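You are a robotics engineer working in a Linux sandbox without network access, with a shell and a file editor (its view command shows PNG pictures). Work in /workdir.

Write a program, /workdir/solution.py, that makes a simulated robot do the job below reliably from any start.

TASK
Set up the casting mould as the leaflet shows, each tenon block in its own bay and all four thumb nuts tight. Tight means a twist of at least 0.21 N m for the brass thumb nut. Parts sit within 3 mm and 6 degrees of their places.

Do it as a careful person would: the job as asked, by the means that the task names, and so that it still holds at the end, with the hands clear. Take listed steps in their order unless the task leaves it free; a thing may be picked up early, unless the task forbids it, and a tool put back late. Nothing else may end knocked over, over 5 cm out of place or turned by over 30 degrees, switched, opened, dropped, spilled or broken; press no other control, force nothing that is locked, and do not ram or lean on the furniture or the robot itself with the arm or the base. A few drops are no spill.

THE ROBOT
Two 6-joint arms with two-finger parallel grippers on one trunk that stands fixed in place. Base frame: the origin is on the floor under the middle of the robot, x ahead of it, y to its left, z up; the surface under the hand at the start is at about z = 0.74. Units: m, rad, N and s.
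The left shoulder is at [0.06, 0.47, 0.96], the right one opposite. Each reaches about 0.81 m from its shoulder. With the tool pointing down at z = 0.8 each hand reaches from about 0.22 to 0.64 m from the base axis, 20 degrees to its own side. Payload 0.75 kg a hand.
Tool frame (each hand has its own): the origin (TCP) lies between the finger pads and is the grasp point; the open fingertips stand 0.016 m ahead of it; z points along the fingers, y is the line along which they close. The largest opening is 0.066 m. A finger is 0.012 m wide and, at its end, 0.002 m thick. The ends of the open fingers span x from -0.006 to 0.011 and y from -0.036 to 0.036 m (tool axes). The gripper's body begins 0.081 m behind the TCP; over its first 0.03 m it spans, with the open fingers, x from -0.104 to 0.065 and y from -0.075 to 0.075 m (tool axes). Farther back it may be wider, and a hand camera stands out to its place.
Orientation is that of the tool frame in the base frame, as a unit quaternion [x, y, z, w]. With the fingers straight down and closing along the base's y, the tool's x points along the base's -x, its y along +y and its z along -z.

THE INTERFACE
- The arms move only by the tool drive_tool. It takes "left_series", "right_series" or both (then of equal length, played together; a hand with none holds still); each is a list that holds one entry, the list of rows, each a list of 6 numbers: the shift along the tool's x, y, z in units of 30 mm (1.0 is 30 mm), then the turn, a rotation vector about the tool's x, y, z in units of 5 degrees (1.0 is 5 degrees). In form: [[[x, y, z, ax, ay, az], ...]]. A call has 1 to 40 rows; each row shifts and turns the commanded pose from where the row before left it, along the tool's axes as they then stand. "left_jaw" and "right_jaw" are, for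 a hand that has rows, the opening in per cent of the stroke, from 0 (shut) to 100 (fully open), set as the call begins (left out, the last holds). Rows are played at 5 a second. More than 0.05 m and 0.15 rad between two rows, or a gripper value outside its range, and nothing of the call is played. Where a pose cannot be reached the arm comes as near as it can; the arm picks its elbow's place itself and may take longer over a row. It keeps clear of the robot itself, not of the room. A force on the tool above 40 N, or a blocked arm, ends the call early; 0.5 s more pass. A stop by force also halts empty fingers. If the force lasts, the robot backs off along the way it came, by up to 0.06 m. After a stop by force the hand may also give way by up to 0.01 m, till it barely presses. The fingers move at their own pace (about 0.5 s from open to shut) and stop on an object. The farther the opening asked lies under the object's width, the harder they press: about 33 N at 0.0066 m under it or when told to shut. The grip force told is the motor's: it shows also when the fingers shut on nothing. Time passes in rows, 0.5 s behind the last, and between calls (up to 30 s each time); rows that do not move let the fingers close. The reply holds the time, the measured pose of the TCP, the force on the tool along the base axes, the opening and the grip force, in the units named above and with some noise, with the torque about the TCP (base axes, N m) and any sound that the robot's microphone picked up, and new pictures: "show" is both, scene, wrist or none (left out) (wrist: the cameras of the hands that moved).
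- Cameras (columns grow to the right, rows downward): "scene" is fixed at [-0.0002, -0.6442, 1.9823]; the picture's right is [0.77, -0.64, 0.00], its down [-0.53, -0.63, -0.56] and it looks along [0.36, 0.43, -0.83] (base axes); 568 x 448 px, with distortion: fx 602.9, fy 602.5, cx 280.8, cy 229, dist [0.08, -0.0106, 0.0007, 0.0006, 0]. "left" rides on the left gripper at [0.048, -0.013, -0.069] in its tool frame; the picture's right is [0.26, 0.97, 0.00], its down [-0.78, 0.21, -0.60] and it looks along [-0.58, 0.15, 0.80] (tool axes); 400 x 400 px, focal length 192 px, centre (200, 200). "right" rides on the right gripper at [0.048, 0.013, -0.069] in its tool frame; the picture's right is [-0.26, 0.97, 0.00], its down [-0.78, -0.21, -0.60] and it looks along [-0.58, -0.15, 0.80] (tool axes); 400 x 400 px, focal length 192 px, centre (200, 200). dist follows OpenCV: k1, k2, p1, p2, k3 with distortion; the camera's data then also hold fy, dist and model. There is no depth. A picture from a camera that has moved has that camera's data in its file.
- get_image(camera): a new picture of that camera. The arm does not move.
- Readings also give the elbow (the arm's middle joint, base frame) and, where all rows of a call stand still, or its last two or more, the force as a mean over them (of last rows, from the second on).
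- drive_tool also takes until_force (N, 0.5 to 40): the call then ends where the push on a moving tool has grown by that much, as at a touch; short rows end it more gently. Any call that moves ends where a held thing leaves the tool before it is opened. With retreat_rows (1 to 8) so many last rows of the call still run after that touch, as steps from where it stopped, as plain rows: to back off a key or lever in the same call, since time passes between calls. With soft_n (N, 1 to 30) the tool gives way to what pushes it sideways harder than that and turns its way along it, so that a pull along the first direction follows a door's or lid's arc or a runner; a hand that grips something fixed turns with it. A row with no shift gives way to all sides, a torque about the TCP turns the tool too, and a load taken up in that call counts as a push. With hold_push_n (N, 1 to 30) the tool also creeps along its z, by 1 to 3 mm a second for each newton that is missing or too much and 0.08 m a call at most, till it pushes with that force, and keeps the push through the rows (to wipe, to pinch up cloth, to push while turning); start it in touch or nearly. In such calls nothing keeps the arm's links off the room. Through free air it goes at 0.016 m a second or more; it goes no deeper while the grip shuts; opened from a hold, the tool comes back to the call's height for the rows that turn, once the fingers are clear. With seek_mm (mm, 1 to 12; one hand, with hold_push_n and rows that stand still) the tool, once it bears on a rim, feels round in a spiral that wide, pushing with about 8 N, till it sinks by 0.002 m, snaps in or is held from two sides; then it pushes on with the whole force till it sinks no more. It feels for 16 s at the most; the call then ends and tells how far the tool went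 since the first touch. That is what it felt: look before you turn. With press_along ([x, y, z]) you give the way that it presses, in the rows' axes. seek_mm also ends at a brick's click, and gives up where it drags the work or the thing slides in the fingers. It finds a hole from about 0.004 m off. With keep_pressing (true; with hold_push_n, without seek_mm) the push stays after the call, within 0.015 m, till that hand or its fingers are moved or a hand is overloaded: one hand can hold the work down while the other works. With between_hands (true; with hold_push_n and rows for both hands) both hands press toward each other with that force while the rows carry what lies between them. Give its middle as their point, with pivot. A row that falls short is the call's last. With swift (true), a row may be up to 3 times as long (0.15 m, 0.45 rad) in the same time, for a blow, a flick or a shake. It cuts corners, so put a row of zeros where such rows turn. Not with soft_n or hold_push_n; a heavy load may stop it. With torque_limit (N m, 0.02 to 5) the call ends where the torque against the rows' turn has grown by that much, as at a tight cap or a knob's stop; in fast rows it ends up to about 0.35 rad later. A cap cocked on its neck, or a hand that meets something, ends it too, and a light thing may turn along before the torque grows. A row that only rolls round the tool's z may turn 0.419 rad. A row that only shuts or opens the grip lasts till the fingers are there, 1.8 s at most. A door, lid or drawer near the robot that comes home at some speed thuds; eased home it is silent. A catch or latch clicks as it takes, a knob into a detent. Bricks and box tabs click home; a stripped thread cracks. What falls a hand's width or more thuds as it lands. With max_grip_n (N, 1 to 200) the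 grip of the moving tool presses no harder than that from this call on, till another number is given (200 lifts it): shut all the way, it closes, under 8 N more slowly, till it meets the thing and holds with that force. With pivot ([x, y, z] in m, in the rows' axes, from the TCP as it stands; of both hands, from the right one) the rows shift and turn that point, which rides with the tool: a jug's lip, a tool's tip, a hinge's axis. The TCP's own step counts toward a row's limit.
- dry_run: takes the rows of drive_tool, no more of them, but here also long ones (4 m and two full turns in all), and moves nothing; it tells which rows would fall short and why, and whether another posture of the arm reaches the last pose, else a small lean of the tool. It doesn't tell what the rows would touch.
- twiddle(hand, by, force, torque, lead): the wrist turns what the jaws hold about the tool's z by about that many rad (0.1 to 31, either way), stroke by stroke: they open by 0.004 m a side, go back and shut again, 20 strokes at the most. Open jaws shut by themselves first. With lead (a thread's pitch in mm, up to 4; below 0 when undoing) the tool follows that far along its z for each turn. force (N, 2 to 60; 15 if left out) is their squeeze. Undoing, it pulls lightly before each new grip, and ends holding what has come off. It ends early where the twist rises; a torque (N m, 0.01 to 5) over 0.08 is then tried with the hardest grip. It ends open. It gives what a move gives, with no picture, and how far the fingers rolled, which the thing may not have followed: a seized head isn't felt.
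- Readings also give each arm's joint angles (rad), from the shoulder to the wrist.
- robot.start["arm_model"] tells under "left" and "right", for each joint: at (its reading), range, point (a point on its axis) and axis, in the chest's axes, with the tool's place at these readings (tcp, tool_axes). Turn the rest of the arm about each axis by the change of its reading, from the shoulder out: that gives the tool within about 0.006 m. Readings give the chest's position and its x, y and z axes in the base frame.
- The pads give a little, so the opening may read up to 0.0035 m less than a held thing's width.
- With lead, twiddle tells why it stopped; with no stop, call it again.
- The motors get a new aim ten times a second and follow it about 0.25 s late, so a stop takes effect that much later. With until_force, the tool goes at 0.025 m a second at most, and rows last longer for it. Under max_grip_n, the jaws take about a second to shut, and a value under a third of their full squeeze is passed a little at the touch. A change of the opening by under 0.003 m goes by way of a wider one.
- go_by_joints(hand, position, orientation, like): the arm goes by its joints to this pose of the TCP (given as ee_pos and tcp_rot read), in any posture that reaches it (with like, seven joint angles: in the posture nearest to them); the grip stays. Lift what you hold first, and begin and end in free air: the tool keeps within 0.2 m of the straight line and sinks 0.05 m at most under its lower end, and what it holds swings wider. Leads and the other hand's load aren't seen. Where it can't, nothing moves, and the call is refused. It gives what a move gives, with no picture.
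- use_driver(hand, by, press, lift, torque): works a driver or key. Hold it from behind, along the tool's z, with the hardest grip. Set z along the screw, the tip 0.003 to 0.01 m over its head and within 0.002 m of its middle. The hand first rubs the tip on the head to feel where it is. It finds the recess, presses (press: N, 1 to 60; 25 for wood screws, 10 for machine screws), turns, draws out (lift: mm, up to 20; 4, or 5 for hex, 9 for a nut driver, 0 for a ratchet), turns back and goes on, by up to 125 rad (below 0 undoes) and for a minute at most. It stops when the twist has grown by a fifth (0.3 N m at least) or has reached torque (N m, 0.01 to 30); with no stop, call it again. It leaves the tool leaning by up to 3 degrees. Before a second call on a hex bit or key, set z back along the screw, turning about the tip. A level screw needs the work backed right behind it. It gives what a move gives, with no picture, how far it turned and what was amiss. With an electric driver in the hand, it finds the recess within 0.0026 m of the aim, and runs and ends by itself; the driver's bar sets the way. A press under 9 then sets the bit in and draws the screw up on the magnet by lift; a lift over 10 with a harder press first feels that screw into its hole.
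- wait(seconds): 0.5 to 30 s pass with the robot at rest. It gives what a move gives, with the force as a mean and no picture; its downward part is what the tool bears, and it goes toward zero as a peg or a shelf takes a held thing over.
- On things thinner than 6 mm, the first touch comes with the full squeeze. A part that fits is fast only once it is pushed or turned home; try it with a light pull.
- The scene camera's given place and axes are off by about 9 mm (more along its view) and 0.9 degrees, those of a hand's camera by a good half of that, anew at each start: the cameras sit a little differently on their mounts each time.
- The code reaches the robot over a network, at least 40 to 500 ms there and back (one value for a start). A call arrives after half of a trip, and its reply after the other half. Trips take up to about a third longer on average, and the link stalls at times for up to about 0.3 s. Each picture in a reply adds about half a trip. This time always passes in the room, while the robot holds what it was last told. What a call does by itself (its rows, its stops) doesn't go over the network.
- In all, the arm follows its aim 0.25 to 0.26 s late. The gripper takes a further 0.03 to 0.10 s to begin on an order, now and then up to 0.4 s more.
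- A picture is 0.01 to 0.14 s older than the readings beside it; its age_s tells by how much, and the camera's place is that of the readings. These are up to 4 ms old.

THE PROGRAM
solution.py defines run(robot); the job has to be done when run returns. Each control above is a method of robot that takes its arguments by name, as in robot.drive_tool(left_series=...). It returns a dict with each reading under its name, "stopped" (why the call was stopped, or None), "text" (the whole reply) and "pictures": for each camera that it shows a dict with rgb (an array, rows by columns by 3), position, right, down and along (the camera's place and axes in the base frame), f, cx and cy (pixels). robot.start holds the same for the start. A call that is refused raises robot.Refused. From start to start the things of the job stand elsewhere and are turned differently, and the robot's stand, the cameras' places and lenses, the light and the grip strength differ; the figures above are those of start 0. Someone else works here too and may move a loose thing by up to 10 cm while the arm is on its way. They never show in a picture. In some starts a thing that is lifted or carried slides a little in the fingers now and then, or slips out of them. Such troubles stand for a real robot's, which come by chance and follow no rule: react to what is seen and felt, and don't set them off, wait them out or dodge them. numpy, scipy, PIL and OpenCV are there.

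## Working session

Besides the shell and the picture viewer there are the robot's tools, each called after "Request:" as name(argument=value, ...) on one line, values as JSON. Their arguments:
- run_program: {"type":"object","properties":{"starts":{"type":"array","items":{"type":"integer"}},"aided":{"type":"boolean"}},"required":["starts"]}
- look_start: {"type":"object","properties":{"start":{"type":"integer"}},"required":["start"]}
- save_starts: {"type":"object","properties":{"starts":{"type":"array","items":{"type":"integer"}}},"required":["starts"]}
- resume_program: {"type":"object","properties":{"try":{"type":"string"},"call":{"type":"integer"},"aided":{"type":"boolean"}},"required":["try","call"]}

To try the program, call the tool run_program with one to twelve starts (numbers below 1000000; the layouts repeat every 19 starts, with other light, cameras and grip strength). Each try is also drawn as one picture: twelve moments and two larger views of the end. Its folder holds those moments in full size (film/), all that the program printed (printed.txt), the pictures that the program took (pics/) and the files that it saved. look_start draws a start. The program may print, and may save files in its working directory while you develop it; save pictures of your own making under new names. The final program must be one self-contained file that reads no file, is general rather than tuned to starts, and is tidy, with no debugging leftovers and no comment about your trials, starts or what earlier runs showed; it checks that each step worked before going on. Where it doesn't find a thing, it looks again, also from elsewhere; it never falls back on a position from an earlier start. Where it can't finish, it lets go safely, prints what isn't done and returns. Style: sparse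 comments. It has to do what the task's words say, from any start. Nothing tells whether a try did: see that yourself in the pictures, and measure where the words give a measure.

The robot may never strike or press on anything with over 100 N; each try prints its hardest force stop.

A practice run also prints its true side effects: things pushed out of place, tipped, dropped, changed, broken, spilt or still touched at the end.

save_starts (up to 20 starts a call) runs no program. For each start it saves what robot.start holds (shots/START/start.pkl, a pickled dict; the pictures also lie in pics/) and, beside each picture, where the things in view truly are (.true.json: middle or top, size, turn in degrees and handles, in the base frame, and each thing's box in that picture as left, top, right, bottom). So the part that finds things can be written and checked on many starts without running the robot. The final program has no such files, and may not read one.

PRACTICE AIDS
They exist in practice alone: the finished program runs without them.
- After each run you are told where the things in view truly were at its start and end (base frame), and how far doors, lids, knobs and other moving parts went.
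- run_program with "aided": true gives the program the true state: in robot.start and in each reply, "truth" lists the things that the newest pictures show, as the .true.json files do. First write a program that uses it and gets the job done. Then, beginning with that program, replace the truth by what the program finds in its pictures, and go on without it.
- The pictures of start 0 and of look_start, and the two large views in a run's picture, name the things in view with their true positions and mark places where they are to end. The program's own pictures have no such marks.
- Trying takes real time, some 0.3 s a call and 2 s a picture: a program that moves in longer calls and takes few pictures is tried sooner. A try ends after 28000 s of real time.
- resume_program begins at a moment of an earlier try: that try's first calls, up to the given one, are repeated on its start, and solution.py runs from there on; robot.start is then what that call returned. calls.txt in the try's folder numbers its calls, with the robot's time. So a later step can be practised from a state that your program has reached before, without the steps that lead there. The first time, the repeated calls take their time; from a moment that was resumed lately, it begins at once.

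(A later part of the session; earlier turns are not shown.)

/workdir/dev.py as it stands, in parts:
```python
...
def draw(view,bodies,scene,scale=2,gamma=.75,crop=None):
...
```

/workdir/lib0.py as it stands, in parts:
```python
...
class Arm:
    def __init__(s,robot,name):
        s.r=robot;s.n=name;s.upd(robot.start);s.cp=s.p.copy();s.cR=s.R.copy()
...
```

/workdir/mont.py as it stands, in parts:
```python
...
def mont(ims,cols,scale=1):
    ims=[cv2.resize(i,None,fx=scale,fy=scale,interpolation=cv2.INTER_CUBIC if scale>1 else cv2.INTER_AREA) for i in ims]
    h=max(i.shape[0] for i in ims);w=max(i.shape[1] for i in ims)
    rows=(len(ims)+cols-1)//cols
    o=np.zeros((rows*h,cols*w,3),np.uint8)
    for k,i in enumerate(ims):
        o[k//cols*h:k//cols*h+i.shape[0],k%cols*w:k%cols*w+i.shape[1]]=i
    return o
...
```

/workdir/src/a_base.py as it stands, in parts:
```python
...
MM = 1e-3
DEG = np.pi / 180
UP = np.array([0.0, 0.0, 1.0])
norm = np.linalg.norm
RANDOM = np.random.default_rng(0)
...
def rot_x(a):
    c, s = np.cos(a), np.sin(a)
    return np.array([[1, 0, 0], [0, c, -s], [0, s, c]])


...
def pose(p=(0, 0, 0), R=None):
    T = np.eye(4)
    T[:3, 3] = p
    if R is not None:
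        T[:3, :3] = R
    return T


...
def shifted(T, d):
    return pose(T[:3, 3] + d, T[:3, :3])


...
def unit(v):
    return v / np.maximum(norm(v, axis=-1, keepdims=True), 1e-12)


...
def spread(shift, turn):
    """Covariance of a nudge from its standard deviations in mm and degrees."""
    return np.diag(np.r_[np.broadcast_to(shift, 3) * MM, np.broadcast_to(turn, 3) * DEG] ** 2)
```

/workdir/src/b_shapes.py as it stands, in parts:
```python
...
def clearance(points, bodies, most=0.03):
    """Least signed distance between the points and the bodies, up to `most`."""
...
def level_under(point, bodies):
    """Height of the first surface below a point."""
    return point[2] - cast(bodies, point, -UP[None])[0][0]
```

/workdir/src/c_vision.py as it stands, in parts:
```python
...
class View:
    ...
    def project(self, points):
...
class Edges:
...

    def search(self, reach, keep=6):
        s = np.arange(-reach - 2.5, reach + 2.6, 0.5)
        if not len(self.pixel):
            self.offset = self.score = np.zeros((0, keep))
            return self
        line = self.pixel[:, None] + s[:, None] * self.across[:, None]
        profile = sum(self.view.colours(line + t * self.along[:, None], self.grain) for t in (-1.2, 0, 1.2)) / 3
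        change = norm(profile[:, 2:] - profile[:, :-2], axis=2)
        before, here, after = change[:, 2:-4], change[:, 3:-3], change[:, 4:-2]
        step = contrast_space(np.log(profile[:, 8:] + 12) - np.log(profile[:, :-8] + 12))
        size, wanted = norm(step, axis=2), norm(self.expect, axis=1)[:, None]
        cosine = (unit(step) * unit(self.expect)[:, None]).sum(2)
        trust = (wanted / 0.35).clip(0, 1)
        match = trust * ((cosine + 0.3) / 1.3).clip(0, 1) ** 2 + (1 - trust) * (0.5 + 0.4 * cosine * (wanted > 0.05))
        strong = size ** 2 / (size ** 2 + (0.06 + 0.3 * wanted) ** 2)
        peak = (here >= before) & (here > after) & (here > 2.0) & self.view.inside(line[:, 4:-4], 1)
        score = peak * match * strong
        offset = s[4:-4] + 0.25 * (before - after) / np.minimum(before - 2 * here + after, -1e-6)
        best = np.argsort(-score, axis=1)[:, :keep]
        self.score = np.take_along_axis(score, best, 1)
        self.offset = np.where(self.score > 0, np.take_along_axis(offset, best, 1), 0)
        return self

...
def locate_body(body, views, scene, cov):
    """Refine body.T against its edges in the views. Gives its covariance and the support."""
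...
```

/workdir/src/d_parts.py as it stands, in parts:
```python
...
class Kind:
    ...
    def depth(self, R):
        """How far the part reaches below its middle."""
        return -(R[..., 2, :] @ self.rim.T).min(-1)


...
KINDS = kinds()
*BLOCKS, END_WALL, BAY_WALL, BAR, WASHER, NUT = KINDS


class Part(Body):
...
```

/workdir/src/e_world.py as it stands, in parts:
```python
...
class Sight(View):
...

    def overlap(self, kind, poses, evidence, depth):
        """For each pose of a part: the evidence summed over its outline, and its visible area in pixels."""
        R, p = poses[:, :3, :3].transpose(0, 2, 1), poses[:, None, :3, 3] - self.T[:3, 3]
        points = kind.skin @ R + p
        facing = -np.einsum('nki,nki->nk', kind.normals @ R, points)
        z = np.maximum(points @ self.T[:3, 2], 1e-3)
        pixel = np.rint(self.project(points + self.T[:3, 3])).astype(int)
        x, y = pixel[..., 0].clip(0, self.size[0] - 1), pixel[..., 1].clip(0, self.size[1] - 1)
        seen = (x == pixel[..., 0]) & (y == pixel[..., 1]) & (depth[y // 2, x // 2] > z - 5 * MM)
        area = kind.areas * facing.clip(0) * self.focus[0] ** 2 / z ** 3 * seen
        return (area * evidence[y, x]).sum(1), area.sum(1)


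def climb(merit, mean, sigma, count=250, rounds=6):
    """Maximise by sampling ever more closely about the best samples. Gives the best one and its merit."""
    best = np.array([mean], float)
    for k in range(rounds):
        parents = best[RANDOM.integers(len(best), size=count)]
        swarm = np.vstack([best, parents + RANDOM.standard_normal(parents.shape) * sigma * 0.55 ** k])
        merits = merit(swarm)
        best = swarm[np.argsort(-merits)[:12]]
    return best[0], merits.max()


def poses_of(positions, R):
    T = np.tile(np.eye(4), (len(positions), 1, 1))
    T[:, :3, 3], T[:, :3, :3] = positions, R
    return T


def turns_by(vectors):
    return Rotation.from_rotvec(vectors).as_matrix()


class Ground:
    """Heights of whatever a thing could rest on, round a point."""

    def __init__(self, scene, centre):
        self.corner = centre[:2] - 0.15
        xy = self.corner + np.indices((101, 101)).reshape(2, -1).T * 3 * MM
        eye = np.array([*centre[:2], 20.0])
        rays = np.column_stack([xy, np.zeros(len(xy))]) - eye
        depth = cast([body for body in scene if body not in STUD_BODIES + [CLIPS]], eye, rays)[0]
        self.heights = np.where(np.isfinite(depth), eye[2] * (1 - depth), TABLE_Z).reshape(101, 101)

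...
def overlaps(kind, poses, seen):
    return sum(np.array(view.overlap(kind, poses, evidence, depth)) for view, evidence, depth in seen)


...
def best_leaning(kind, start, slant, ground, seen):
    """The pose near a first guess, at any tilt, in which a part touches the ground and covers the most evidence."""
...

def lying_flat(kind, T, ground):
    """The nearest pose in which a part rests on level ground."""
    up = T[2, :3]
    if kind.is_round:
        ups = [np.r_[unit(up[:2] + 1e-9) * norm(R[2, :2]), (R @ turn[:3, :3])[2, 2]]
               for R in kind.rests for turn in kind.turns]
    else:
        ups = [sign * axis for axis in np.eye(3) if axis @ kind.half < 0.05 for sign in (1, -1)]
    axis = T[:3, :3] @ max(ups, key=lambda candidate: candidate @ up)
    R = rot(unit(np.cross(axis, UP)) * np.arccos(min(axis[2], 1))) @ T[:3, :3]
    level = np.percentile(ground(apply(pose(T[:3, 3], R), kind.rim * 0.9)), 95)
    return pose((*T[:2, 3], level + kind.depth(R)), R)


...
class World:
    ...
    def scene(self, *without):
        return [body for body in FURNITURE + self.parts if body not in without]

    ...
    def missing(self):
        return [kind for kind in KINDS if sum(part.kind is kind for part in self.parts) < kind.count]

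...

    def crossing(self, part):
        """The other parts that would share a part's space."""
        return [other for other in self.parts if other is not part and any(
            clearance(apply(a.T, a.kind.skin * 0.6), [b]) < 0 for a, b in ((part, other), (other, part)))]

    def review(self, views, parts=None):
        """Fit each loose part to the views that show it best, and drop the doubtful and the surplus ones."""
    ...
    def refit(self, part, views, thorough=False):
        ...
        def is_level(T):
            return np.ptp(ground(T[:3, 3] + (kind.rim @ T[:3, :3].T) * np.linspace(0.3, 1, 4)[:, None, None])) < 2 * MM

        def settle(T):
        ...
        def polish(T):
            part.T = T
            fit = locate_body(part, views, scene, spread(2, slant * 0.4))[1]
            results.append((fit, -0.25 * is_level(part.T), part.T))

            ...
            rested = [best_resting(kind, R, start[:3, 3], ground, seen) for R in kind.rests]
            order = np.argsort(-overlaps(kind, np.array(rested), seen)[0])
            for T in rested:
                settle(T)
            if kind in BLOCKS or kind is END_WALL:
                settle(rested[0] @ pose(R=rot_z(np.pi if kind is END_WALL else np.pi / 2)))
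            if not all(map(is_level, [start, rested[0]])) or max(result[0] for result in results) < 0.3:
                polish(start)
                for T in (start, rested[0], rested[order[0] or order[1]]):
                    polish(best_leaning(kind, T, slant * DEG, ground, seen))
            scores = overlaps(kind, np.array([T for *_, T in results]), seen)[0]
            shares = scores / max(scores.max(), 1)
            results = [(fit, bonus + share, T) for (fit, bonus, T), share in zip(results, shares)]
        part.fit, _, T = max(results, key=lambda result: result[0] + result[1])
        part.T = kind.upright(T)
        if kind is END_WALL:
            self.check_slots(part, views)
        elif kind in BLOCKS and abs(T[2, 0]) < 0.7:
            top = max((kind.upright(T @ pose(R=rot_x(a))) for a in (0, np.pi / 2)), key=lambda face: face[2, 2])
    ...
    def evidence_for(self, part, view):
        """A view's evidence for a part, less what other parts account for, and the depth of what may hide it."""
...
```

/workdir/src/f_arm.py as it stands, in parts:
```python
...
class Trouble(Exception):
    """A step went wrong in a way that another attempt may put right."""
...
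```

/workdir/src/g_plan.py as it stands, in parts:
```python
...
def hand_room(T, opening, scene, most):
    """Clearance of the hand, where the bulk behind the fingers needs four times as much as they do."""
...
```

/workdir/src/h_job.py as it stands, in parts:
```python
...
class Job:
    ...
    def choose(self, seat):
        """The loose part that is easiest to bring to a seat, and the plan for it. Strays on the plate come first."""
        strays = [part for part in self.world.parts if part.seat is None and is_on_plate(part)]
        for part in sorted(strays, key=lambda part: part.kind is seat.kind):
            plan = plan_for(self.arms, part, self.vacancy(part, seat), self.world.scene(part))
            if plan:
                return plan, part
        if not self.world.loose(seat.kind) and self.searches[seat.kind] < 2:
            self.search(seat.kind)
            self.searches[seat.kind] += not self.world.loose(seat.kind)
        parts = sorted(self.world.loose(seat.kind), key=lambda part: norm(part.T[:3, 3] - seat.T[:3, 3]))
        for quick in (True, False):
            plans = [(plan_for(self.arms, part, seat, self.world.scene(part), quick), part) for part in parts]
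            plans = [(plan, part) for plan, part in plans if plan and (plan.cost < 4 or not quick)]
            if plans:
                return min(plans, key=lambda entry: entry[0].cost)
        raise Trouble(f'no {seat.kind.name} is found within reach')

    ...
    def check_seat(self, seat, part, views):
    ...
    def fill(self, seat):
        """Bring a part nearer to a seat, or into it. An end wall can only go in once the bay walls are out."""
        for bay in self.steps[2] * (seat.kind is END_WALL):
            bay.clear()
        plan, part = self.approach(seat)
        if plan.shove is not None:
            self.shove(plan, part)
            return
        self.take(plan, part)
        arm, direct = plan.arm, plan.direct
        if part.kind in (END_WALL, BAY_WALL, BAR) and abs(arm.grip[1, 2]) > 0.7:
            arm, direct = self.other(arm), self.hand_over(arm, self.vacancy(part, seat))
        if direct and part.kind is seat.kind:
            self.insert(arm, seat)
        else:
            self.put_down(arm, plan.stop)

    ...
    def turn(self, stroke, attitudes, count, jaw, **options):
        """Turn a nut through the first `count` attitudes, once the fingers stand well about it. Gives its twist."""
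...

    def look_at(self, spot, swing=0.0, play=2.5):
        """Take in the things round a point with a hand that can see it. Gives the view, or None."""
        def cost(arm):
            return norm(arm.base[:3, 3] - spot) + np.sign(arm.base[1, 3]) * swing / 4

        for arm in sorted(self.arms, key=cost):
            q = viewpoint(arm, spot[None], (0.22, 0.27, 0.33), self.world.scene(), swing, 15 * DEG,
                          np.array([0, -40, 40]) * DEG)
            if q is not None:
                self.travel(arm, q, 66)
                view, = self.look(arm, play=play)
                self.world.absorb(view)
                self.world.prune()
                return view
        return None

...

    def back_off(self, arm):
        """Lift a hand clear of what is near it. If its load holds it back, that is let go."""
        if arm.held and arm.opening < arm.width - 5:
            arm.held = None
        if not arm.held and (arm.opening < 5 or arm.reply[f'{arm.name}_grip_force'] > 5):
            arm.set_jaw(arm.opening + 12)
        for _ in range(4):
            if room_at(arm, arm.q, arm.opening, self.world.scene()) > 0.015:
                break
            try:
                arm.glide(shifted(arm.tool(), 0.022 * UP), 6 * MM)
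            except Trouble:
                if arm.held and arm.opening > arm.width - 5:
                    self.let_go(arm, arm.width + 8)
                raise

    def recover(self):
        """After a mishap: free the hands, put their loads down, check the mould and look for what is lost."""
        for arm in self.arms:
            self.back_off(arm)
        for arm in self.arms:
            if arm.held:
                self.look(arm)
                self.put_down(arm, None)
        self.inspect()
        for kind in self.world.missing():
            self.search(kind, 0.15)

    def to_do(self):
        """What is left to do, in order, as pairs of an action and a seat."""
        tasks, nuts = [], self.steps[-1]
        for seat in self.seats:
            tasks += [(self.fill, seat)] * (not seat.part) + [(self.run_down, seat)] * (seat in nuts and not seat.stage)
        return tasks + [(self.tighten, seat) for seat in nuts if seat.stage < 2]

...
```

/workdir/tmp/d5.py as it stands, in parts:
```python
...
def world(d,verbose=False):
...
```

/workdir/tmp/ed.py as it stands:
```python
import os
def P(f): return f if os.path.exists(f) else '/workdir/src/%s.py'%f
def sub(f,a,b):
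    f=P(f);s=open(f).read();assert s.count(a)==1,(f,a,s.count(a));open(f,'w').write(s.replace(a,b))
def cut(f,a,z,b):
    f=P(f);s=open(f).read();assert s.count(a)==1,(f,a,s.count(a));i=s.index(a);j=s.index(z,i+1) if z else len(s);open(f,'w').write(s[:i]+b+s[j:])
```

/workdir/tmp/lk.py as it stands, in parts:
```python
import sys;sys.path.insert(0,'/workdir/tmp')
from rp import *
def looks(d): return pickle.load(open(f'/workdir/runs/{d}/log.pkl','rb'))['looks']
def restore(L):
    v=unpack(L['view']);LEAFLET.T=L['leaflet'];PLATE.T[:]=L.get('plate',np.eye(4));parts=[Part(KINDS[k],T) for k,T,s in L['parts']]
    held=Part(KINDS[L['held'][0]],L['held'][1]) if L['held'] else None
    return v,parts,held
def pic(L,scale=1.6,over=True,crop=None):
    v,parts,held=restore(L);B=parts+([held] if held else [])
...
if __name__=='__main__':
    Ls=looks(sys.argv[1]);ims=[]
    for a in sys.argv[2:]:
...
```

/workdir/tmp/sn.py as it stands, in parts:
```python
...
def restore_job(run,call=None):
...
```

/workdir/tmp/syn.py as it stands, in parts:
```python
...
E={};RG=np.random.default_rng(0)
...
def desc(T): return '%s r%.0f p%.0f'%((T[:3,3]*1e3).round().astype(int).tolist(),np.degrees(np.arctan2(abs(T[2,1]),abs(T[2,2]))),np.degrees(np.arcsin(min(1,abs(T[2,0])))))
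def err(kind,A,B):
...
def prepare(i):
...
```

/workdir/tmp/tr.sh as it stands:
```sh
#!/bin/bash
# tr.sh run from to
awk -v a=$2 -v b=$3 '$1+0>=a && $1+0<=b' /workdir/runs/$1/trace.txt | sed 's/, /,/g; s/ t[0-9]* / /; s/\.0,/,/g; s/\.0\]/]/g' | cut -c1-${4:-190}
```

```bash
cd /workdir/tmp; cat > e_f1.py <<'EOF'
from ed import *
sub('d_parts','*BLOCKS, END_WALL, BAY_WALL, BAR, WASHER, NUT = KINDS\n','*BLOCKS, END_WALL, BAY_WALL, BAR, WASHER, NUT = KINDS\nLONG = (END_WALL, BAY_WALL, BAR)\n')
sub('h_job','if part.kind in (END_WALL, BAY_WALL, BAR) and','if part.kind in LONG and')
cut('e_world','    def overlap(self, kind','\n\ndef climb','''    def sample(self, points, evidence, depth):
        """The evidence at some points, and which of them are in sight."""
        pixel = np.rint(self.project(points)).astype(int)
        x, y = pixel[..., 0].clip(0, self.size[0] - 1), pixel[..., 1].clip(0, self.size[1] - 1)
        ahead = depth[y // 2, x // 2] > (points - self.T[:3, 3]) @ self.T[:3, 2] - 5 * MM
        seen = (x == pixel[..., 0]) & (y == pixel[..., 1]) & ahead
        return evidence[y, x] * seen, seen

    def overlap(self, kind, poses, evidence, depth):
        """For each pose of a part: the evidence summed over its outline, and its visible area in pixels."""
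        R, p = poses[:, :3, :3].transpose(0, 2, 1), poses[:, None, :3, 3] - self.T[:3, 3]
        points = kind.skin @ R + p
        facing = -np.einsum('nki,nki->nk', kind.normals @ R, points)
        z = np.maximum(points @ self.T[:3, 2], 1e-3)
        found, seen = self.sample(points + self.T[:3, 3], evidence, depth)
        area = kind.areas * facing.clip(0) * self.focus[0] ** 2 / z ** 3 * seen
        return (area * found).sum(1), area.sum(1)
''')
sub('e_world','''    def __init__(self, scene, centre):
        self.corner''','''    def __init__(self, scene, centre, ignored=(*STUD_BODIES, CLIPS)):
        self.corner''')
sub('e_world','if body not in STUD_BODIES + [CLIPS]], eye','if body not in ignored], eye')
sub('e_world','''def lying_flat(''','''def best_fallen(kind, near, scene, seen):
    """The few poses, at any tilt, in which a long part covers the most evidence round a point."""
    ground = Ground(scene, near, STUD_BODIES)
    points = near * [1, 1, 0] + RANDOM.uniform((-0.14, -0.14, 0), (0.14, 0.14, 0.07), (40000, 3))
    points[:, 2] += ground(points)
    votes = np.array([view.sample(points, evidence, depth)[0] for view, evidence, depth in seen])
    votes = np.minimum(votes, 2 * votes).sum(0)
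    points = points[votes > max(0.45 * votes.max(), 0.3)]
    if len(points) < 20:
        return []
    a, b = points[RANDOM.integers(len(points), size=(2, 2000))]
    spare = (kind.half[0] - norm(b - a, axis=1) / 2)[:, None]
    along = unit(b - a)
    angles = np.column_stack([np.arctan2(along[:, 1], along[:, 0]), -np.arcsin(along[:, 2]), np.arange(len(a))])
    guesses = poses_of((a + b) / 2 + along * spare * RANDOM.uniform(-1, 1, spare.shape),
                       Rotation.from_euler('ZYX', angles).as_matrix())
    guesses = guesses[np.argsort(np.abs(spare[:, 0] - 0.3 * kind.half[0]))[:800]]
    size = overlaps(kind, guesses[:50], seen)[1].mean() + 1

    def merit(T):
        rim = kind.rim @ T[:, :3, :3].transpose(0, 2, 1) + T[:, None, :3, 3]
        above = (rim[..., 2] - ground(rim)) / MM
        flaws = 0.015 * (above.min(1) - 2).clip(0) + 0.08 * (-above - 1).clip(0, 15).mean(1)
        return overlaps(kind, T, seen)[0] / size - flaws

    def improved(T, reach):
        def poses(x):
            return T @ poses_of(x[:, :3], turns_by(x[:, 3:] * [0, 1, 1]) @ turns_by(x[:, 3:] * [1, 0, 0]))

        sigma = reach * np.array([12 * MM, 6 * MM, 6 * MM, 35 * DEG, 6 * DEG, 6 * DEG])
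        return poses(climb(lambda x: merit(poses(x)), np.zeros(6), sigma, 100, 4)[0][None])[0]

    for count, reach in ((6, 1), (3, 0.7), (2, 0.25)):
        guesses = np.array([improved(T, reach) for T in guesses[np.argsort(-merit(guesses))[:count]]])
    return list(guesses[np.argsort(-merit(guesses))])


def lying_flat(''')
sub('e_world','''            return np.ptp(ground(T[:3, 3] + (kind.rim @ T[:3, :3].T) * np.linspace(0.3, 1, 4)[:, None, None])) < 2 * MM
''','''            points = T[:3, 3] + (kind.rim @ T[:3, :3].T) * np.linspace(0.3, 1, 4)[:, None, None]
            on_clips = kind in LONG and clearance(points * [1, 1, 0], [CLIPS]) < 2 * MM
            return np.ptp(ground(points)) < 2 * MM and not on_clips
''')
sub('e_world','''            part.T = T
            fit = locate_body(part, views, scene, spread(2, slant * 0.4))[1]
''','''            part.T, turn = T, np.kron(np.eye(2), T[:3, :3])
            cov = spread(2, 0.4 * np.array([max(slant, 9), slant, slant]))
            fit = locate_body(part, views, scene, turn @ cov @ turn.T)[1]
''')
sub('e_world','''                for T in (start, rested[0], rested[order[0] or order[1]]):
                    polish(best_leaning(kind, T, slant * DEG, ground, seen))
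''','''                starts = (start, rested[0], rested[order[0] or order[1]])
                for T in (best_fallen(kind, start[:3, 3], self.scene(part), seen) if kind in LONG
                          else [best_leaning(kind, T, slant * DEG, ground, seen) for T in starts]):
                    polish(T)
''')
sub('e_world','''    def crossing(self, part):''','''    def find_fallen(self, kind, near, views):
        """Add a long part that only several views together reveal, as when it lies on others of its hue."""
        part = Part(kind, pose(near))
        seen = [(view, *self.evidence_for(part, view)) for view in views]
        for part.T in best_fallen(kind, near, self.scene(), seen)[:1]:
            score, area = overlaps(kind, part.T[None], seen)[:, 0]
            if score > max(0.2 * area, 400):
                self.parts.append(part)
                self.review(views, [part])

    def crossing(self, part):''')
cut('h_job','    def search(self','    def back_off','''    def examine(self, parts, views, swing):
        """Look at each of some loose parts from two more sides, and fit it afresh."""
        for part in parts:
            more = [self.look_at(part.T[:3, 3], swing + side * 30 * DEG) for side in (-1, 1) if part in self.world.parts]
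            if part in self.world.parts and any(views + more):
                self.world.review(list(filter(None, views + more)), [part])

    def search(self, kind, reach=9.0, views=()):
        """Look about within `reach` of where something went amiss, until no part of a kind is missing."""
        spots = [np.array([x, y, 0]) * MM for x in (-190, 0, 190) for y in (-480, -320, -160, 0, 160, 320)]
        spots = sorted([self.mishap] + spots, key=lambda spot: norm(spot - self.mishap))
        for swing, spot in itertools.product(np.array([0, 40, -40]) * DEG, spots):
            if kind not in self.world.missing():
                return
            if norm((spot - self.mishap)[:2]) > reach:
                continue
            known, level = list(self.world.parts), level_under(np.r_[spot[:2], 0.2], self.world.scene(LEAFLET))
            views = list(filter(None, [*views[-2:], self.look_at(np.r_[spot[:2], max(level, 0)], swing)]))
            if views and kind in LONG and kind in self.world.missing():
                self.world.find_fallen(kind, spot, views)
            self.examine([part for part in self.world.parts if part not in known], views, 0)

    def inspect(self):
        """Check from two sides where the plate lies, look for what is lost, and check the parts that nothing holds in."""
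        blocks, ends, bays, bars, _, nuts = self.steps
        seats = [seat for step, cover in ((blocks, bays), (ends + bays, bars))
                 if not any(seat.part for seat in cover) for seat in step]
        seats, known = [seat for seat in seats + nuts if seat.part and not seat.stage], list(self.world.parts)
        views = list(filter(None, [self.look_at(0.05 * UP, swing * DEG, play) for swing, play in ((-25, 8), (25, 2.5))]))
        self.examine([part for part in self.world.parts if part not in known], views, 0)
        for kind in self.world.missing():
            self.search(kind, 0.15, views)
        for seat in seats * bool(views):
            self.check_seat(seat, seat.part, views)

''')
sub('h_job','''        self.inspect()
        for kind in self.world.missing():
            self.search(kind, 0.15)
''','''        self.inspect()
''')
sub('h_job','''        raise Trouble(f'no {seat.kind.name} is found within reach')''','''        self.examine(parts, [], RANDOM.uniform(-30, 30) * DEG)
        raise Trouble(f'no {seat.kind.name} is found within reach')''')
EOF
python3 e_f1.py; cat > syn3.py <<'EOF'
# perception only
from syn import *
def one(i):
    job,lost=prepare(i);kind=lost.kind;seated=[s for s in job.seats if s.part];t=time.time();bad=[]
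    try: job.recover()
    except Trouble as e: bad.append(str(e))
    un=[s for s in seated if not s.part]
    if un: bad.append('UNSEATED'+str([s.kind.name[:3] for s in un]))
    P=[p for p in job.world.parts if p.kind is kind and not p.racked and not p.seat]
    p=min(P,key=lambda p:err(kind,p.T,lost.T),default=None);e=err(kind,p.T,lost.T) if p else 999
    if e>4: bad.append('e%.0f %s f%.2f'%(e,desc(p.T),p.fit) if p else 'UNKNOWN')
    ghosts=[q for q in job.world.parts if q is not p and min([norm(r.T[:3,3]-q.T[:3,3]) for r in E['true'] if q.kind is r.kind],default=1)>.01]
    if ghosts: bad.append('GHOST'+str([q.kind.name[:3] for q in ghosts]))
    miss=[k.name[:3] for k in job.world.missing() if k is not kind or p]
    if miss: bad.append('MISSING%s'%miss)
    if E['room']<-MM: bad.append('HIT%.0f'%(E['room']/MM))
    if len(sys.argv)==2 and ':' not in sys.argv[1]:
        cv2.imwrite('/workdir/tmp/o.png',mont([draw(v,P or [TRAY],job.world.scene()+v.hand,1.1) for v in E['views'][:6]],3))
    return '%d %s %s: looks%d %.0fs %s'%(i,kind.name[:5],desc(lost.T),len(E['views']),time.time()-t,' '.join(bad)),bool(bad)
if __name__=='__main__':
    import multiprocessing as mp
    ids=[j for a in sys.argv[1:] for j in (range(*map(int,a.split(':'))) if ':' in a else [int(a)])];n=0
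    with mp.Pool(2) as p:
        for s,b in p.imap(one,ids):
            if b: print(s,flush=True);n+=b
    print('bad',n,'of',len(ids))
EOF
cd /workdir; export OPENBLAS_NUM_THREADS=1; time timeout 400 python3 tmp/syn3.py 0:30; cat tmp/b.txt | paste - -
```

```text
0 bay w [54, 253, 15] r89 p0: looks4 5s e9 [54, 253, 13] r73 p0 f0.67
13 bay w [9, 258, 15] r90 p0: looks4 4s e8 [8, 258, 14] r73 p0 f0.70
14 clamp [13, -115, 12] r89 p0: looks4 5s e16 [14, -114, 20] r56 p0 f0.39
21 clamp [10, -127, 13] r61 p0: looks3 2s e39 [-1, -115, 28] r26 p4 f0.79
27 clamp [-4, 77, 70] r0 p0: looks3 5s UNSEATED['end'] e68 [-45, 101, 89] r18 p10 f0.37 MISSING['end']
bad 5 of 30
0 bay w [54, 253, 15] r89 p0  c17 19s	1 clamp [3, 15, 70] r1 p0 plate c0 0s
2 end w [69, 260, 18] r90 p0  c18 14s	3 end w [68, 252, 18] r90 p0  c21 20s
4 bay w [-76, 30, 46] r13 p2 plate c1 0s	5 clamp [14, -124, 13] r29 p1  NONE 20s
6 end w [63, 156, 24] r87 p6  c17 25s	7 clamp [15, -149, 16] r0 p0  c1 0s
8 clamp [14, -149, 16] r0 p0  c3 4s	9 bay w [-1, 197, 24] r23 p2  c0 0s
10 clamp [0, 76, 70] r1 p0 plate c1 0s	11 end w [117, 258, 18] r90 p0  c16 26s
12 clamp [10, -75, 70] r0 p0 plate c0 0s	
real	1m40.083s
user	2m12.488s
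sys	0m2.580s
```

```bash
cd /workdir; export OPENBLAS_NUM_THREADS=1; for i in 0 21 27; do python3 tmp/syn3.py $i; cp tmp/o.png tmp/o_$i.png; done; python3 - <<'EOF'
import cv2,numpy as np
a=[cv2.imread(f'/workdir/tmp/o_{i}.png') for i in (0,21,27)]
w=max(x.shape[1] for x in a);cv2.imwrite('/workdir/tmp/o.png',np.vstack([np.pad(x,((0,0),(0,w-x.shape[1]),(0,0))) for x in a]))
EOF
```

```text
0 bay w [54, 253, 15] r89 p0: looks4 4s e9 [54, 253, 13] r73 p0 f0.67
bad 1 of 1
bad 0 of 1
bad 0 of 1
```

View /workdir/tmp/o.png

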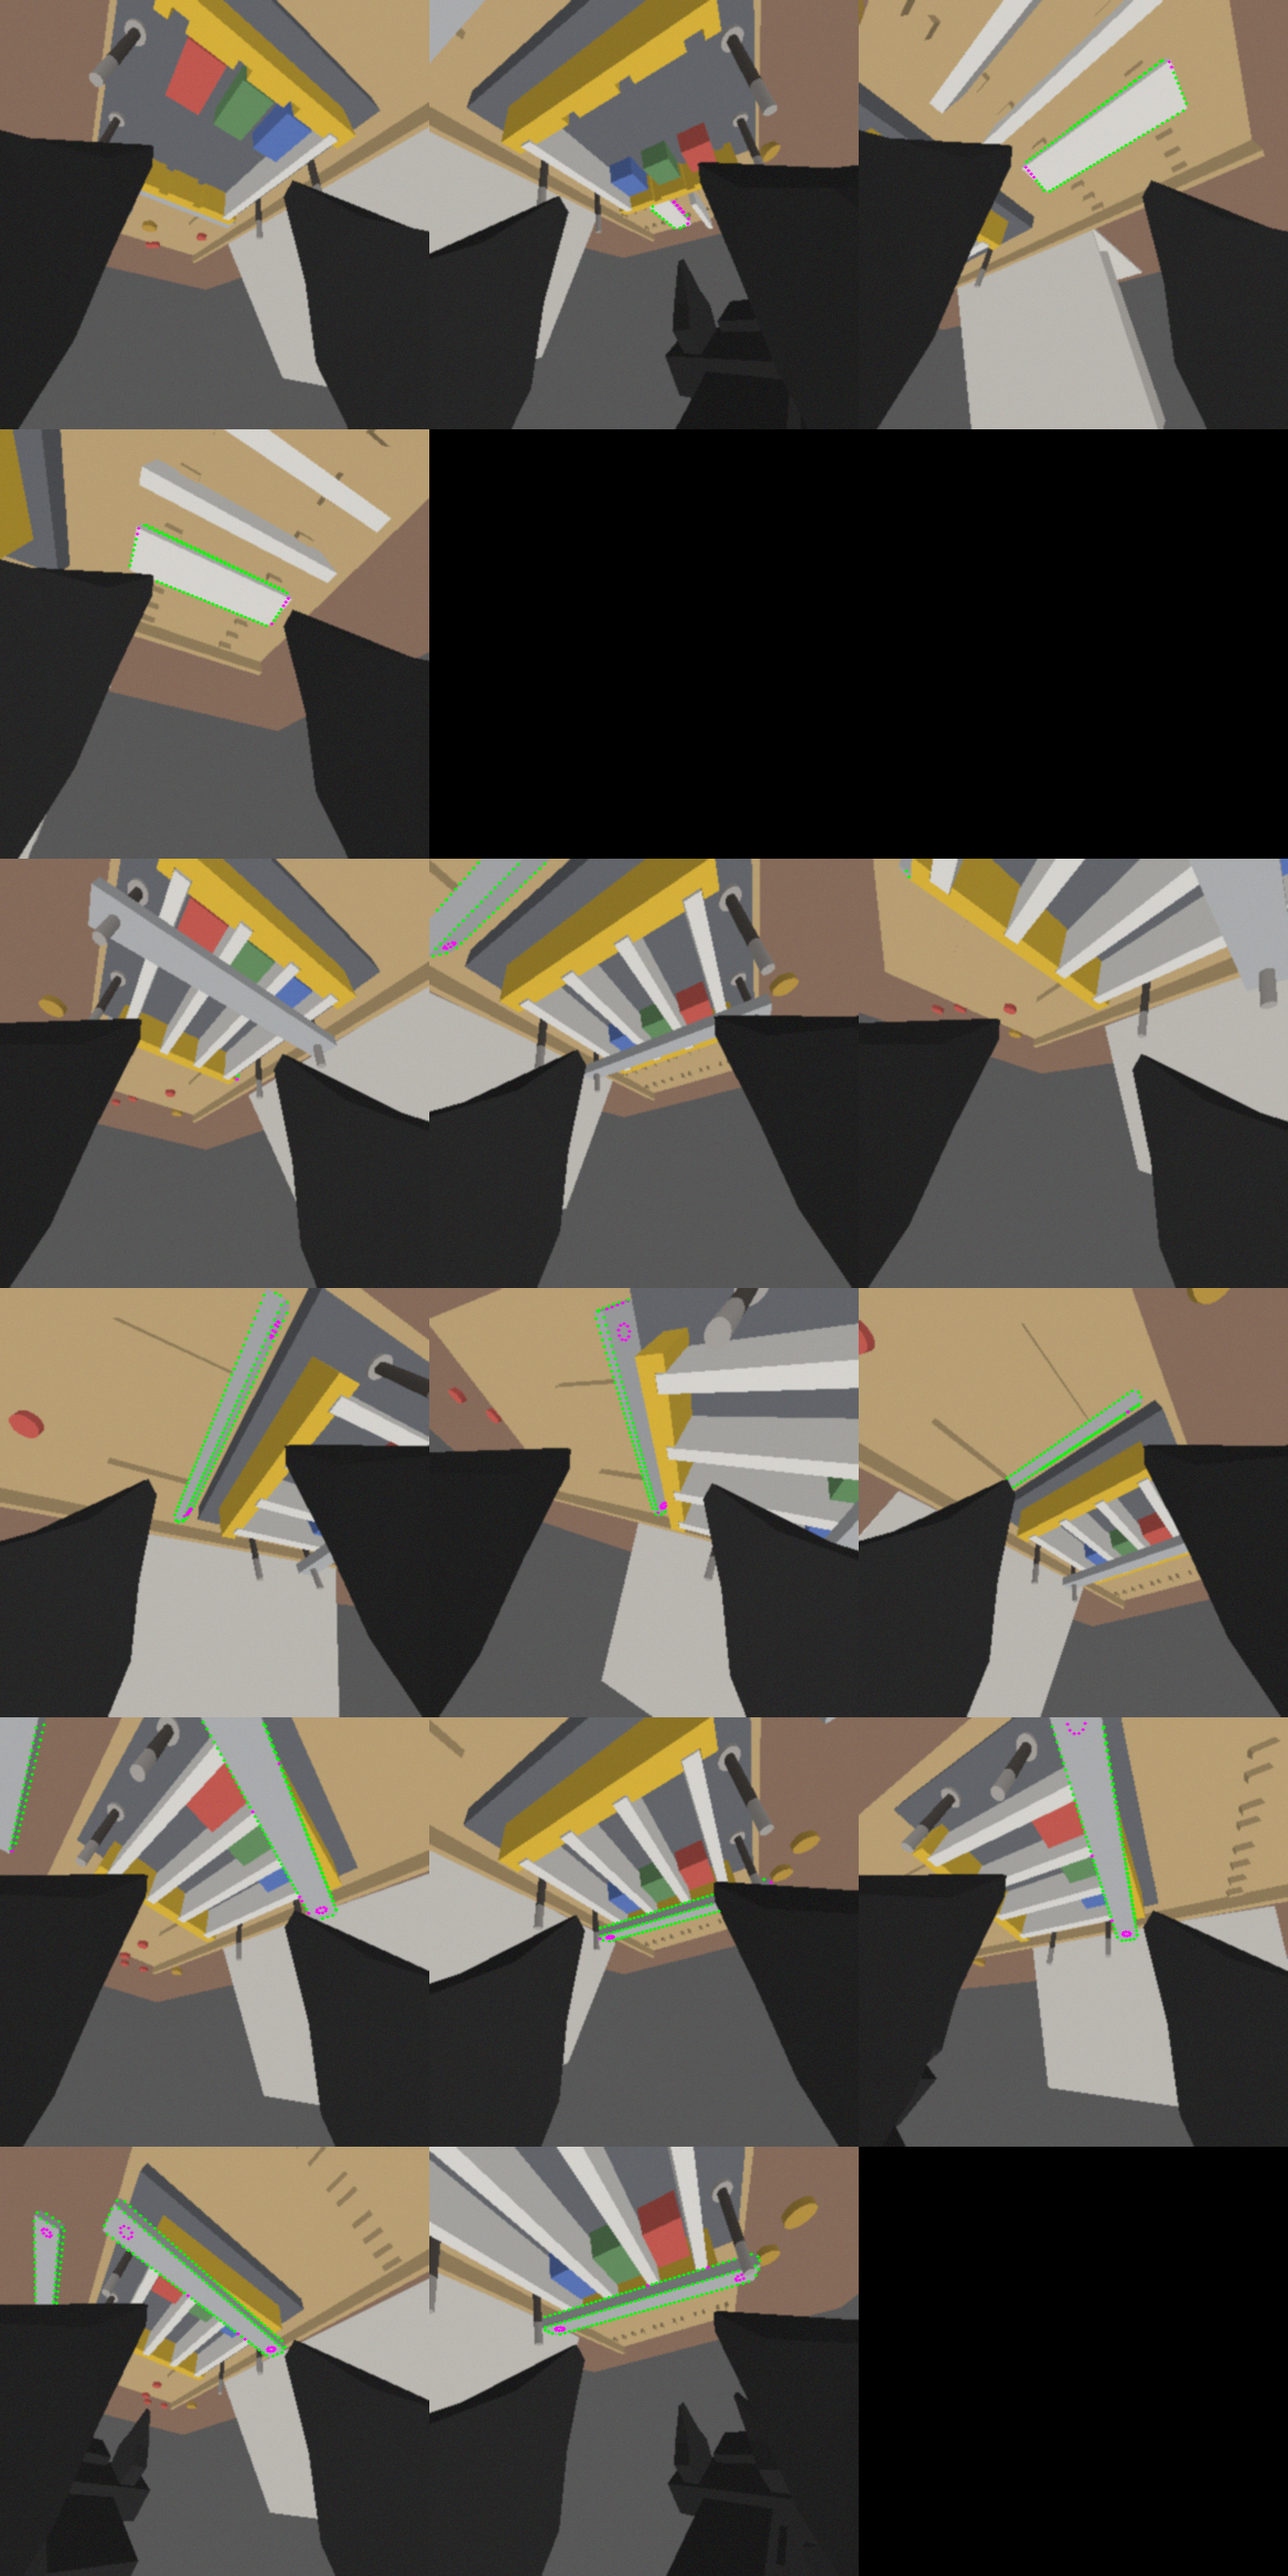

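```bash
cd /workdir/tmp; cat > e_f2.py <<'EOF'
from ed import *
sub('e_world','''    return list(guesses[np.argsort(-merit(guesses))])''','''    best, second = guesses[np.argsort(-merit(guesses))]
    return [best, second] + [best @ pose(R=rot_x(roll * DEG)) for roll in (-22, 22, 90)]''')
sub('e_world','"""The few poses, at any tilt,','"""Some poses, at any tilt,')
sub('h_job','def look_at(self, spot, swing=0.0, play=2.5):','def look_at(self, spot, swing, tilt=15 * DEG, play=2.5):')
sub('h_job','self.world.scene(), swing, 15 * DEG,','self.world.scene(), swing, tilt,')
cut('h_job','    def examine(self','    def search','''    def examine(self, known, views):
        """Look from three more sides at each part that is not among those known, and fit it afresh."""
        for _ in range(4):
            for part in [part for part in self.world.parts if part not in known][:1]:
                spot, sides = part.T[:3, 3], [(-45, 20), (0, -15), (45, 20)] + RANDOM.uniform(-10, 10, (3, 2))
                views = list(filter(None, views[-2:] + [self.look_at(spot, *side * DEG) for side in sides]))
                known = known + [part]
                if views and part in self.world.parts:
                    self.world.review(views, [part])

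''')
sub('h_job','''            self.examine([part for part in self.world.parts if part not in known], views, 0)

''','''            self.examine(known, views)

''')
sub('h_job','''        views = list(filter(None, [self.look_at(0.05 * UP, swing * DEG, play) for swing, play in ((-25, 8), (25, 2.5))]))
        self.examine([part for part in self.world.parts if part not in known], views, 0)
''','''        views = list(filter(None, [self.look_at(0.05 * UP, -25 * DEG, play=8), self.look_at(0.05 * UP, 25 * DEG)]))
        self.examine(known, views)
''')
sub('h_job','self.examine(parts, [], RANDOM.uniform(-30, 30) * DEG)','self.examine(self.world.scene(*parts), [])')
EOF
python3 e_f2.py; cd /workdir; export OPENBLAS_NUM_THREADS=1; time timeout 500 python3 tmp/syn3.py 0 13 14 21 27 30:70; cat tmp/b.txt | tail -n +13 | paste - -
```

```text
14 clamp [13, -115, 12] r89 p0: looks5 5s e36 [14, -119, 26] r49 p6 f0.25
40 clamp [7, -120, 15] r45 p0: looks8 8s e14 [7, -119, 10] r15 p1 f0.61
41 clamp [4, -126, 13] r28 p1: looks5 6s e23 [7, -127, 17] r26 p2 f0.52
61 end w [36, 140, 43] r83 p8: looks8 15s GHOST['bay']
bad 4 of 45
12 clamp [10, -75, 70] r0 p0 plate c0 0s	13 bay w [9, 258, 15] r90 p0  c17 24s
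14 clamp [13, -115, 12] r89 p0  c18 25s	15 end w [117, 252, 18] r90 p0  c17 36s
16 end w [127, 257, 25] r19 p0  c0 0s	17 bay w [-25, 250, 15] r89 p0  c17 40s
18 end w [116, 260, 18] r90 p0  c16 28s	19 clamp [9, -79, 70] r0 p0 plate c1 0s
20 bay w [37, 40, 58] r90 p16 plate c17 24s	21 clamp [10, -127, 13] r61 p0  c16 25s
22 bay w [42, 264, 26] r18 p3  c6 2s	23 end w [19, 134, 68] r1 p3  c0 0s
24 end w [-46, 172, 49] r75 p9  c6 1s	25 clamp [-5, -65, 72] r7 p0 plate c1 0s
26 clamp [12, -149, 16] r0 p0  c1 0s	27 clamp [-4, 77, 70] r0 p0 plate c1 0s
real	2m50.727s
user	3m47.528s
sys	0m4.742s
```

```bash
cd /workdir; export OPENBLAS_NUM_THREADS=1; python3 tmp/ln1.py; cat tmp/reg.py | head -40
```

```text
[('thumb nut', array([-161.,   88.,   -4.])), ('thumb nut', array([-178.,  -32.,   -4.])), ('thumb nut', array([ -57., -251.,    8.])), ('thumb nut', array([ 189., -340.,   -1.])), ('bay wall', array([-127.,  155.,   -8.]))]
one [('[-128.2  152.3    7.1] tilt55 yaw90 pitch1', 0.61)]
two [('[-129.   153.     3.8] tilt46 yaw90 pitch-2', 0.61)]
rev [('[-128.9  153.     3.6] tilt46 yaw90 pitch-2', 0.62)] 1.918626308441162
one [('[-128.1  152.2    6.7] tilt56 yaw-90 pitch-0', 0.61)]
two [('[-129.   153.     3.8] tilt46 yaw90 pitch-2', 0.61)]
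rev [('[-129.   153.     3.8] tilt46 yaw-90 pitch2', 0.61)] 1.9108197689056396
one [('[-127.9  152.9    5.8] tilt57 yaw90 pitch-2', 0.64)]
two [('[-129.2  152.     4.9] tilt45 yaw90 pitch-0', 0.62)]
rev [('[-129.   153.     3.8] tilt46 yaw90 pitch-2', 0.61)] 1.890049695968628
one [('[-127.9  153.7    5.7] tilt58 yaw-91 pitch3', 0.62)]
two [('[-129.   153.1    3.9] tilt46 yaw90 pitch-2', 0.61)]
rev [('[-129.   153.1    4. ] tilt46 yaw-90 pitch2', 0.61)] 1.8977200984954834
import sys,glob,pickle,numpy as np,cv2,types
def load(d):
    m=types.ModuleType('m');exec(''.join(open(f).read() for f in sorted(glob.glob(f'/workdir/{d}/[a-y]_*.py'))),m.__dict__);return m
def test(m,run):
    out=[]
    SS=pickle.load(open(f'/workdir/runs/{run}/snaps.pkl','rb'));L=pickle.load(open(f'/workdir/runs/{run}/log.pkl','rb'))
    def restore(call):
        S=pickle.loads(SS[call])
        class R: start={**S['start'],'pictures':S['cams']}
        job=m.Job(R);m.PLATE.T[:]=S['plate'];m.LEAFLET.T,m.ROOM.T=S['leaflet'],S['room']
        def up(d):
            p=m.Part(m.KINDS[d['kind']],d['T']);p.__dict__.update({k:v for k,v in d.items() if k!='kind'});return p
        job.world.parts=P=[up(d) for d in S['parts']]
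        for s,(d,k) in zip(job.seats,S['seats']):
            if k is not None: s.place=d['place'];s.part=P[k];P[k].seat=s
        for a,d in zip(job.arms,S['arms']): a.__dict__.update(d);a.held=None
        return job
    calls=sorted(SS)
    job=restore(calls[0])
    V=[]
    for d in L['views'][:18:3]:
        rgb=cv2.imdecode(d['png'],1)
        v=m.Sight(dict(rgb=rgb,f=d['focus'][0],cx=d['centre'][0]+.5,cy=d['centre'][1]+.5,right=d['T'][:3,0],down=d['T'][:3,1],along=d['T'][:3,2],position=d['T'][:3,3]))
        v.hand=[m.Body(m.fingers(66),d['hand'][0])];v.sort_colours(m.FURNITURE);V.append(v)
    job.world.parts=[];job.world.check_racks(V)
    for v in V: job.world.absorb(v)
    job.world.review(V)
    out.append([(p.kind.name,p.T.round(5).tolist()) for p in job.world.parts])
    for c in calls[:-9:4]:
        job=restore(c);seat=job.to_do()[0][1]
        if not seat.part:
            plan,part=job.choose(seat);out.append((round(float(plan.cost),4),plan.tool.round(5).tolist()))
    job=restore(calls[-2]);s=m.Stroke(job.arms,job.seats[-3],job.world.scene(job.seats[-3].part));out.append(s.short.round(4).tolist())
    job=restore(calls[0]);p=job.world.loose(m.NUT)[0];pl=m.shove_plan(job.arms,p,job.world.scene(p));out.append(pl and pl.tool.round(5).tolist())
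    out.append(np.array(m.corner_first(m.END_WALL,job.seats[3].T,m.unit(np.array([.1,.2,-1])),1)).round(7).tolist())
    out.append(m.lag(m.PARKED,-1).tolist())
    out.append(m.viewpoint(job.arms[0],np.array([[0,.1,0.]]),[.25,.3],job.world.scene()).round(6).tolist())
    return out
a,b=(test(load(d),'036_start59') for d in ('src_pre_tidy','src'))
print([x==y for x,y in zip(a,b)],len(a[0]))
```

```bash
cd /workdir; for r in 1904 1910; do echo == $r; grep -n "DROP" runs/042_start$r/trace.txt | cut -c1-90; done; tmp/tr.sh 042_start1910 608 660 150
```

```text
== 1904
74:142 t226 DROP red tenon block [-46.0, 51.0, 57.0]
453:701 t1104 DROP thumb nut [-98.0, 41.0, 128.0]
552:872 t1454 DROP thumb nut [-138.0, -14.0, 111.0]
596:938 t1578 DROP thumb nut [-100.0, 47.0, 129.0]
670:1058 t1783 DROP thumb nut [-95.0, 42.0, 179.0]
== 1910
81:143 t260 DROP end wall [101.0, 172.0, 173.0]
144:245 t487 DROP end wall [7.0, 76.0, 120.0]
231:373 t753 DROP bay wall [46.0, 189.0, 130.0]
264:425 t870 DROP bay wall [-202.0, -72.0, 89.0]
305:489 t1020 DROP clamp bar [-185.0, -119.0, 19.0]
373:603 t1246 DROP washer [-95.0, -74.0, 150.0]
608  look#145 cam [0.6] dr [0.4] pl [-0.1,-0,0.1]
611  look#146 cam [0.46] dr [0.2] pl [-0.3,0.2,-0]
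611 SNAP washer at (96,42) mm on the plate
611 plan washer [-95,-73,26] tilt0 left c1.4 lean45 [-0,0,3] direct
614  look#147 cam [0.45] dr [0.3] pl [1.7,-5.1,1.3]
614  confirm True fit0.56 [3.8,-6.4,-0][-0,-0,0]
616 TROUBLE the left arm stopped in row 2 (left hand): FORCE 40 N (the readings are from aft
616 recover
621  look#148 cam [0.58] dr [0.6] pl [4.3,-9.6,4]
624  look#149 cam [0.45] dr [0.2] pl [4,-10,3.9]
624 SNAP washer at (96,42) mm on the plate
624 plan washer [-91,-81,27] tilt64 right c16.9 lean32 [-0,5,5] stop
626  look#150 cam [0.37] dr [0.5] pl [4.8,-9.2,4.3]
626  confirm True fit0.41 [6.1,-8.1,-1.1][63.4,-7.8,-0]
626 plan washer [-85,-89,26] tilt0 left c1.6 lean45 [-0,-0,3] direct
629  look#151 cam [0.38] dr [0.3] pl [5,-12.4,4.9]
629  confirm True fit0.70 [1.7,-3.1,0][0,0,-0]
631 TROUBLE the left arm stopped in row 2 (left hand): FORCE 40 N (the readings are from aft
631 recover
636  look#152 cam [0.51] dr [0.6] pl [6,-15.3,6.4]
640  look#153 cam [0.4] dr [0.2] pl [5.7,-15.8,6.3]
640 SNAP washer at (96,42) mm on the plate
640 plan washer [-84,-92,26] tilt0 right c3.9 lean40 [-0,0,3] stop
642  look#154 cam [0.6] dr [0.2] pl [5.7,-15.9,6.3]
642  confirm True fit0.49 [2.7,-5.5,-0][0,-0,0]
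644 TROUBLE the right arm stopped in row 5 (right hand): FORCE 40 N (the readings are from a
644 recover
648  look#155 cam [0.59] dr [0.4] pl [6.3,-15.1,6.3]
652  look#156 cam [0.45] dr [0.4] pl [5.9,-15.2,6.3]
652 SNAP washer at (96,42) mm on the plate
652 plan washer [-81,-97,26] tilt0 left c1.6 lean50 [0,0,3] direct
655  look#157 cam [0.47] dr [0.5] pl [6.1,-17.1,6.9]
655  confirm True fit0.57 [1.3,-3.4,0][-0,-0,0]
657 TROUBLE the left arm stopped in row 2 (left hand): FORCE 40 N (the readings are from aft
657 recover
```

```bash
cd /workdir; tmp/tr.sh 036_start73 918 950 130 | grep -v "look#\|land"; echo; tmp/tr.sh 036_start74 634 665 130 | grep -v "look#\|land"; grep -H "left the tool\|slipped" runs/039_*/printed.txt | cut -c6-140; cat > tmp/q13.py <<'EOF'
from sn import *
job=restore_job('042_start1910',611);seat=job.to_do()[0][1]
for s in job.seats:
    if s.part: s.part.T=s.T
plan,part=job.choose(seat)
for h in (0,10,20,30,45): print(h,[round(hand_room(shifted(plan.tool,h*MM*UP),o,job.world.scene(part),.02)/MM,1) for o in (plan.opening,50,66)])
EOF
python3 tmp/q13.py; tail -n +29 tmp/b.txt | paste - -
```

```text
925  taken [-1,-0.2,0.7][16,0.3,88.6]
925 insert thumb nut at (-96,-42) mm on the plate
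928 TROUBLE the right arm stopped in row 9 (right hand): the held thing left the tool; the c
928 recover
935 SNAP thumb nut at (-96,-42) mm on the plate
935 plan thumb nut [118,-314,11] tilt39 right c0.3 lean25 [-0,0,2] direct
937  confirm True fit0.51 [1.4,-12.2,-3.1][-35.1,17,0]
937 plan thumb nut [120,-327,8] tilt0 right c0.1 lean10 [0,-0,2] direct
939  confirm True fit0.52 [-0.2,-0,-0.3][-0,0,0]
948  taken [-1,-0.3,-1.3][-7,-0,-39.4]
948 insert thumb nut at (-96,-42) mm on the plate
950  watch 2 [-56,189,258]

635  confirm True fit0.66 [0.1,-0.3,0.1][0,0,-0]
643  taken [0.1,-0,0.3][-42.5,0.1,-42.4]
643 insert thumb nut at (96,42) mm on the plate
644 TROUBLE the left arm stopped in row 9 (left hand): the held thing left the tool; the com
644 recover
651 SNAP thumb nut at (96,42) mm on the plate
651 plan thumb nut [-192,226,-4] tilt0 left c1.7 lean45 [0,0,2] direct
653  confirm True fit0.69 [0.1,-0.1,-0.2][-0,-0,0]
660  taken [-1.9,-0.1,-1.3][91.9,-0.1,91.9]
660 insert thumb nut at (96,42) mm on the plate
662  watch 2 [33,-150,235]
664   sunk [-18,-18,-17.9,-17.9]
039_start76/printed.txt:clamp bar at (0, -42) mm on the plate: the right arm stopped: stopped in row 5 (right hand): the held thing lef
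039_start78/printed.txt:end wall at (0, -83) mm on the plate: the left arm stopped: stopped in row 5 (left hand): the held thing left t
039_start79/printed.txt:washer at (96, -42) mm on the plate: the right arm stopped: stopped in row 4 (right hand): the held thing left 
039_start82/printed.txt:end wall at (0, -83) mm on the plate: the end wall has slipped out of the fingers
039_start83/printed.txt:end wall at (0, -83) mm on the plate: the right arm stopped: stopped in row 9 (right hand): the held thing left
039_start83/printed.txt:end wall at (0, -83) mm on the plate: the end wall has slipped out of the fingers
039_start83/printed.txt:bay wall at (69, 0) mm on the plate: the left arm stopped: stopped in row 9 (left hand): the held thing left th
039_start83/printed.txt:bay wall at (69, 0) mm on the plate: the right arm stopped: stopped in row 1 (left hand): the held thing left t
039_start83/printed.txt:the bay wall has slipped out of the fingers
039_start86/printed.txt:clamp bar at (0, 42) mm on the plate: the clamp bar has slipped out of the fingers
0 [np.float64(1.3), np.float64(-1.9), np.float64(-1.7)]
10 [np.float64(-0.2), np.float64(-1.9), np.float64(-1.7)]
20 [np.float64(-5.4), np.float64(-5.5), np.float64(-4.1)]
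30 [np.float64(-5.5), np.float64(-5.2), np.float64(-5.0)]
45 [np.float64(-3.8), np.float64(-6.0), np.float64(-6.0)]
28 bay w [5, 125, 51] r89 p27  c17 14s	29 bay w [-25, 258, 15] r89 p0  c17 20s
30 end w [-120, 14, 64] r83 p59  c2 0s	31 clamp [18, -152, 16] r0 p0  c3 2s
32 bay w [-13, 255, 26] r18 p3  c6 2s	
```

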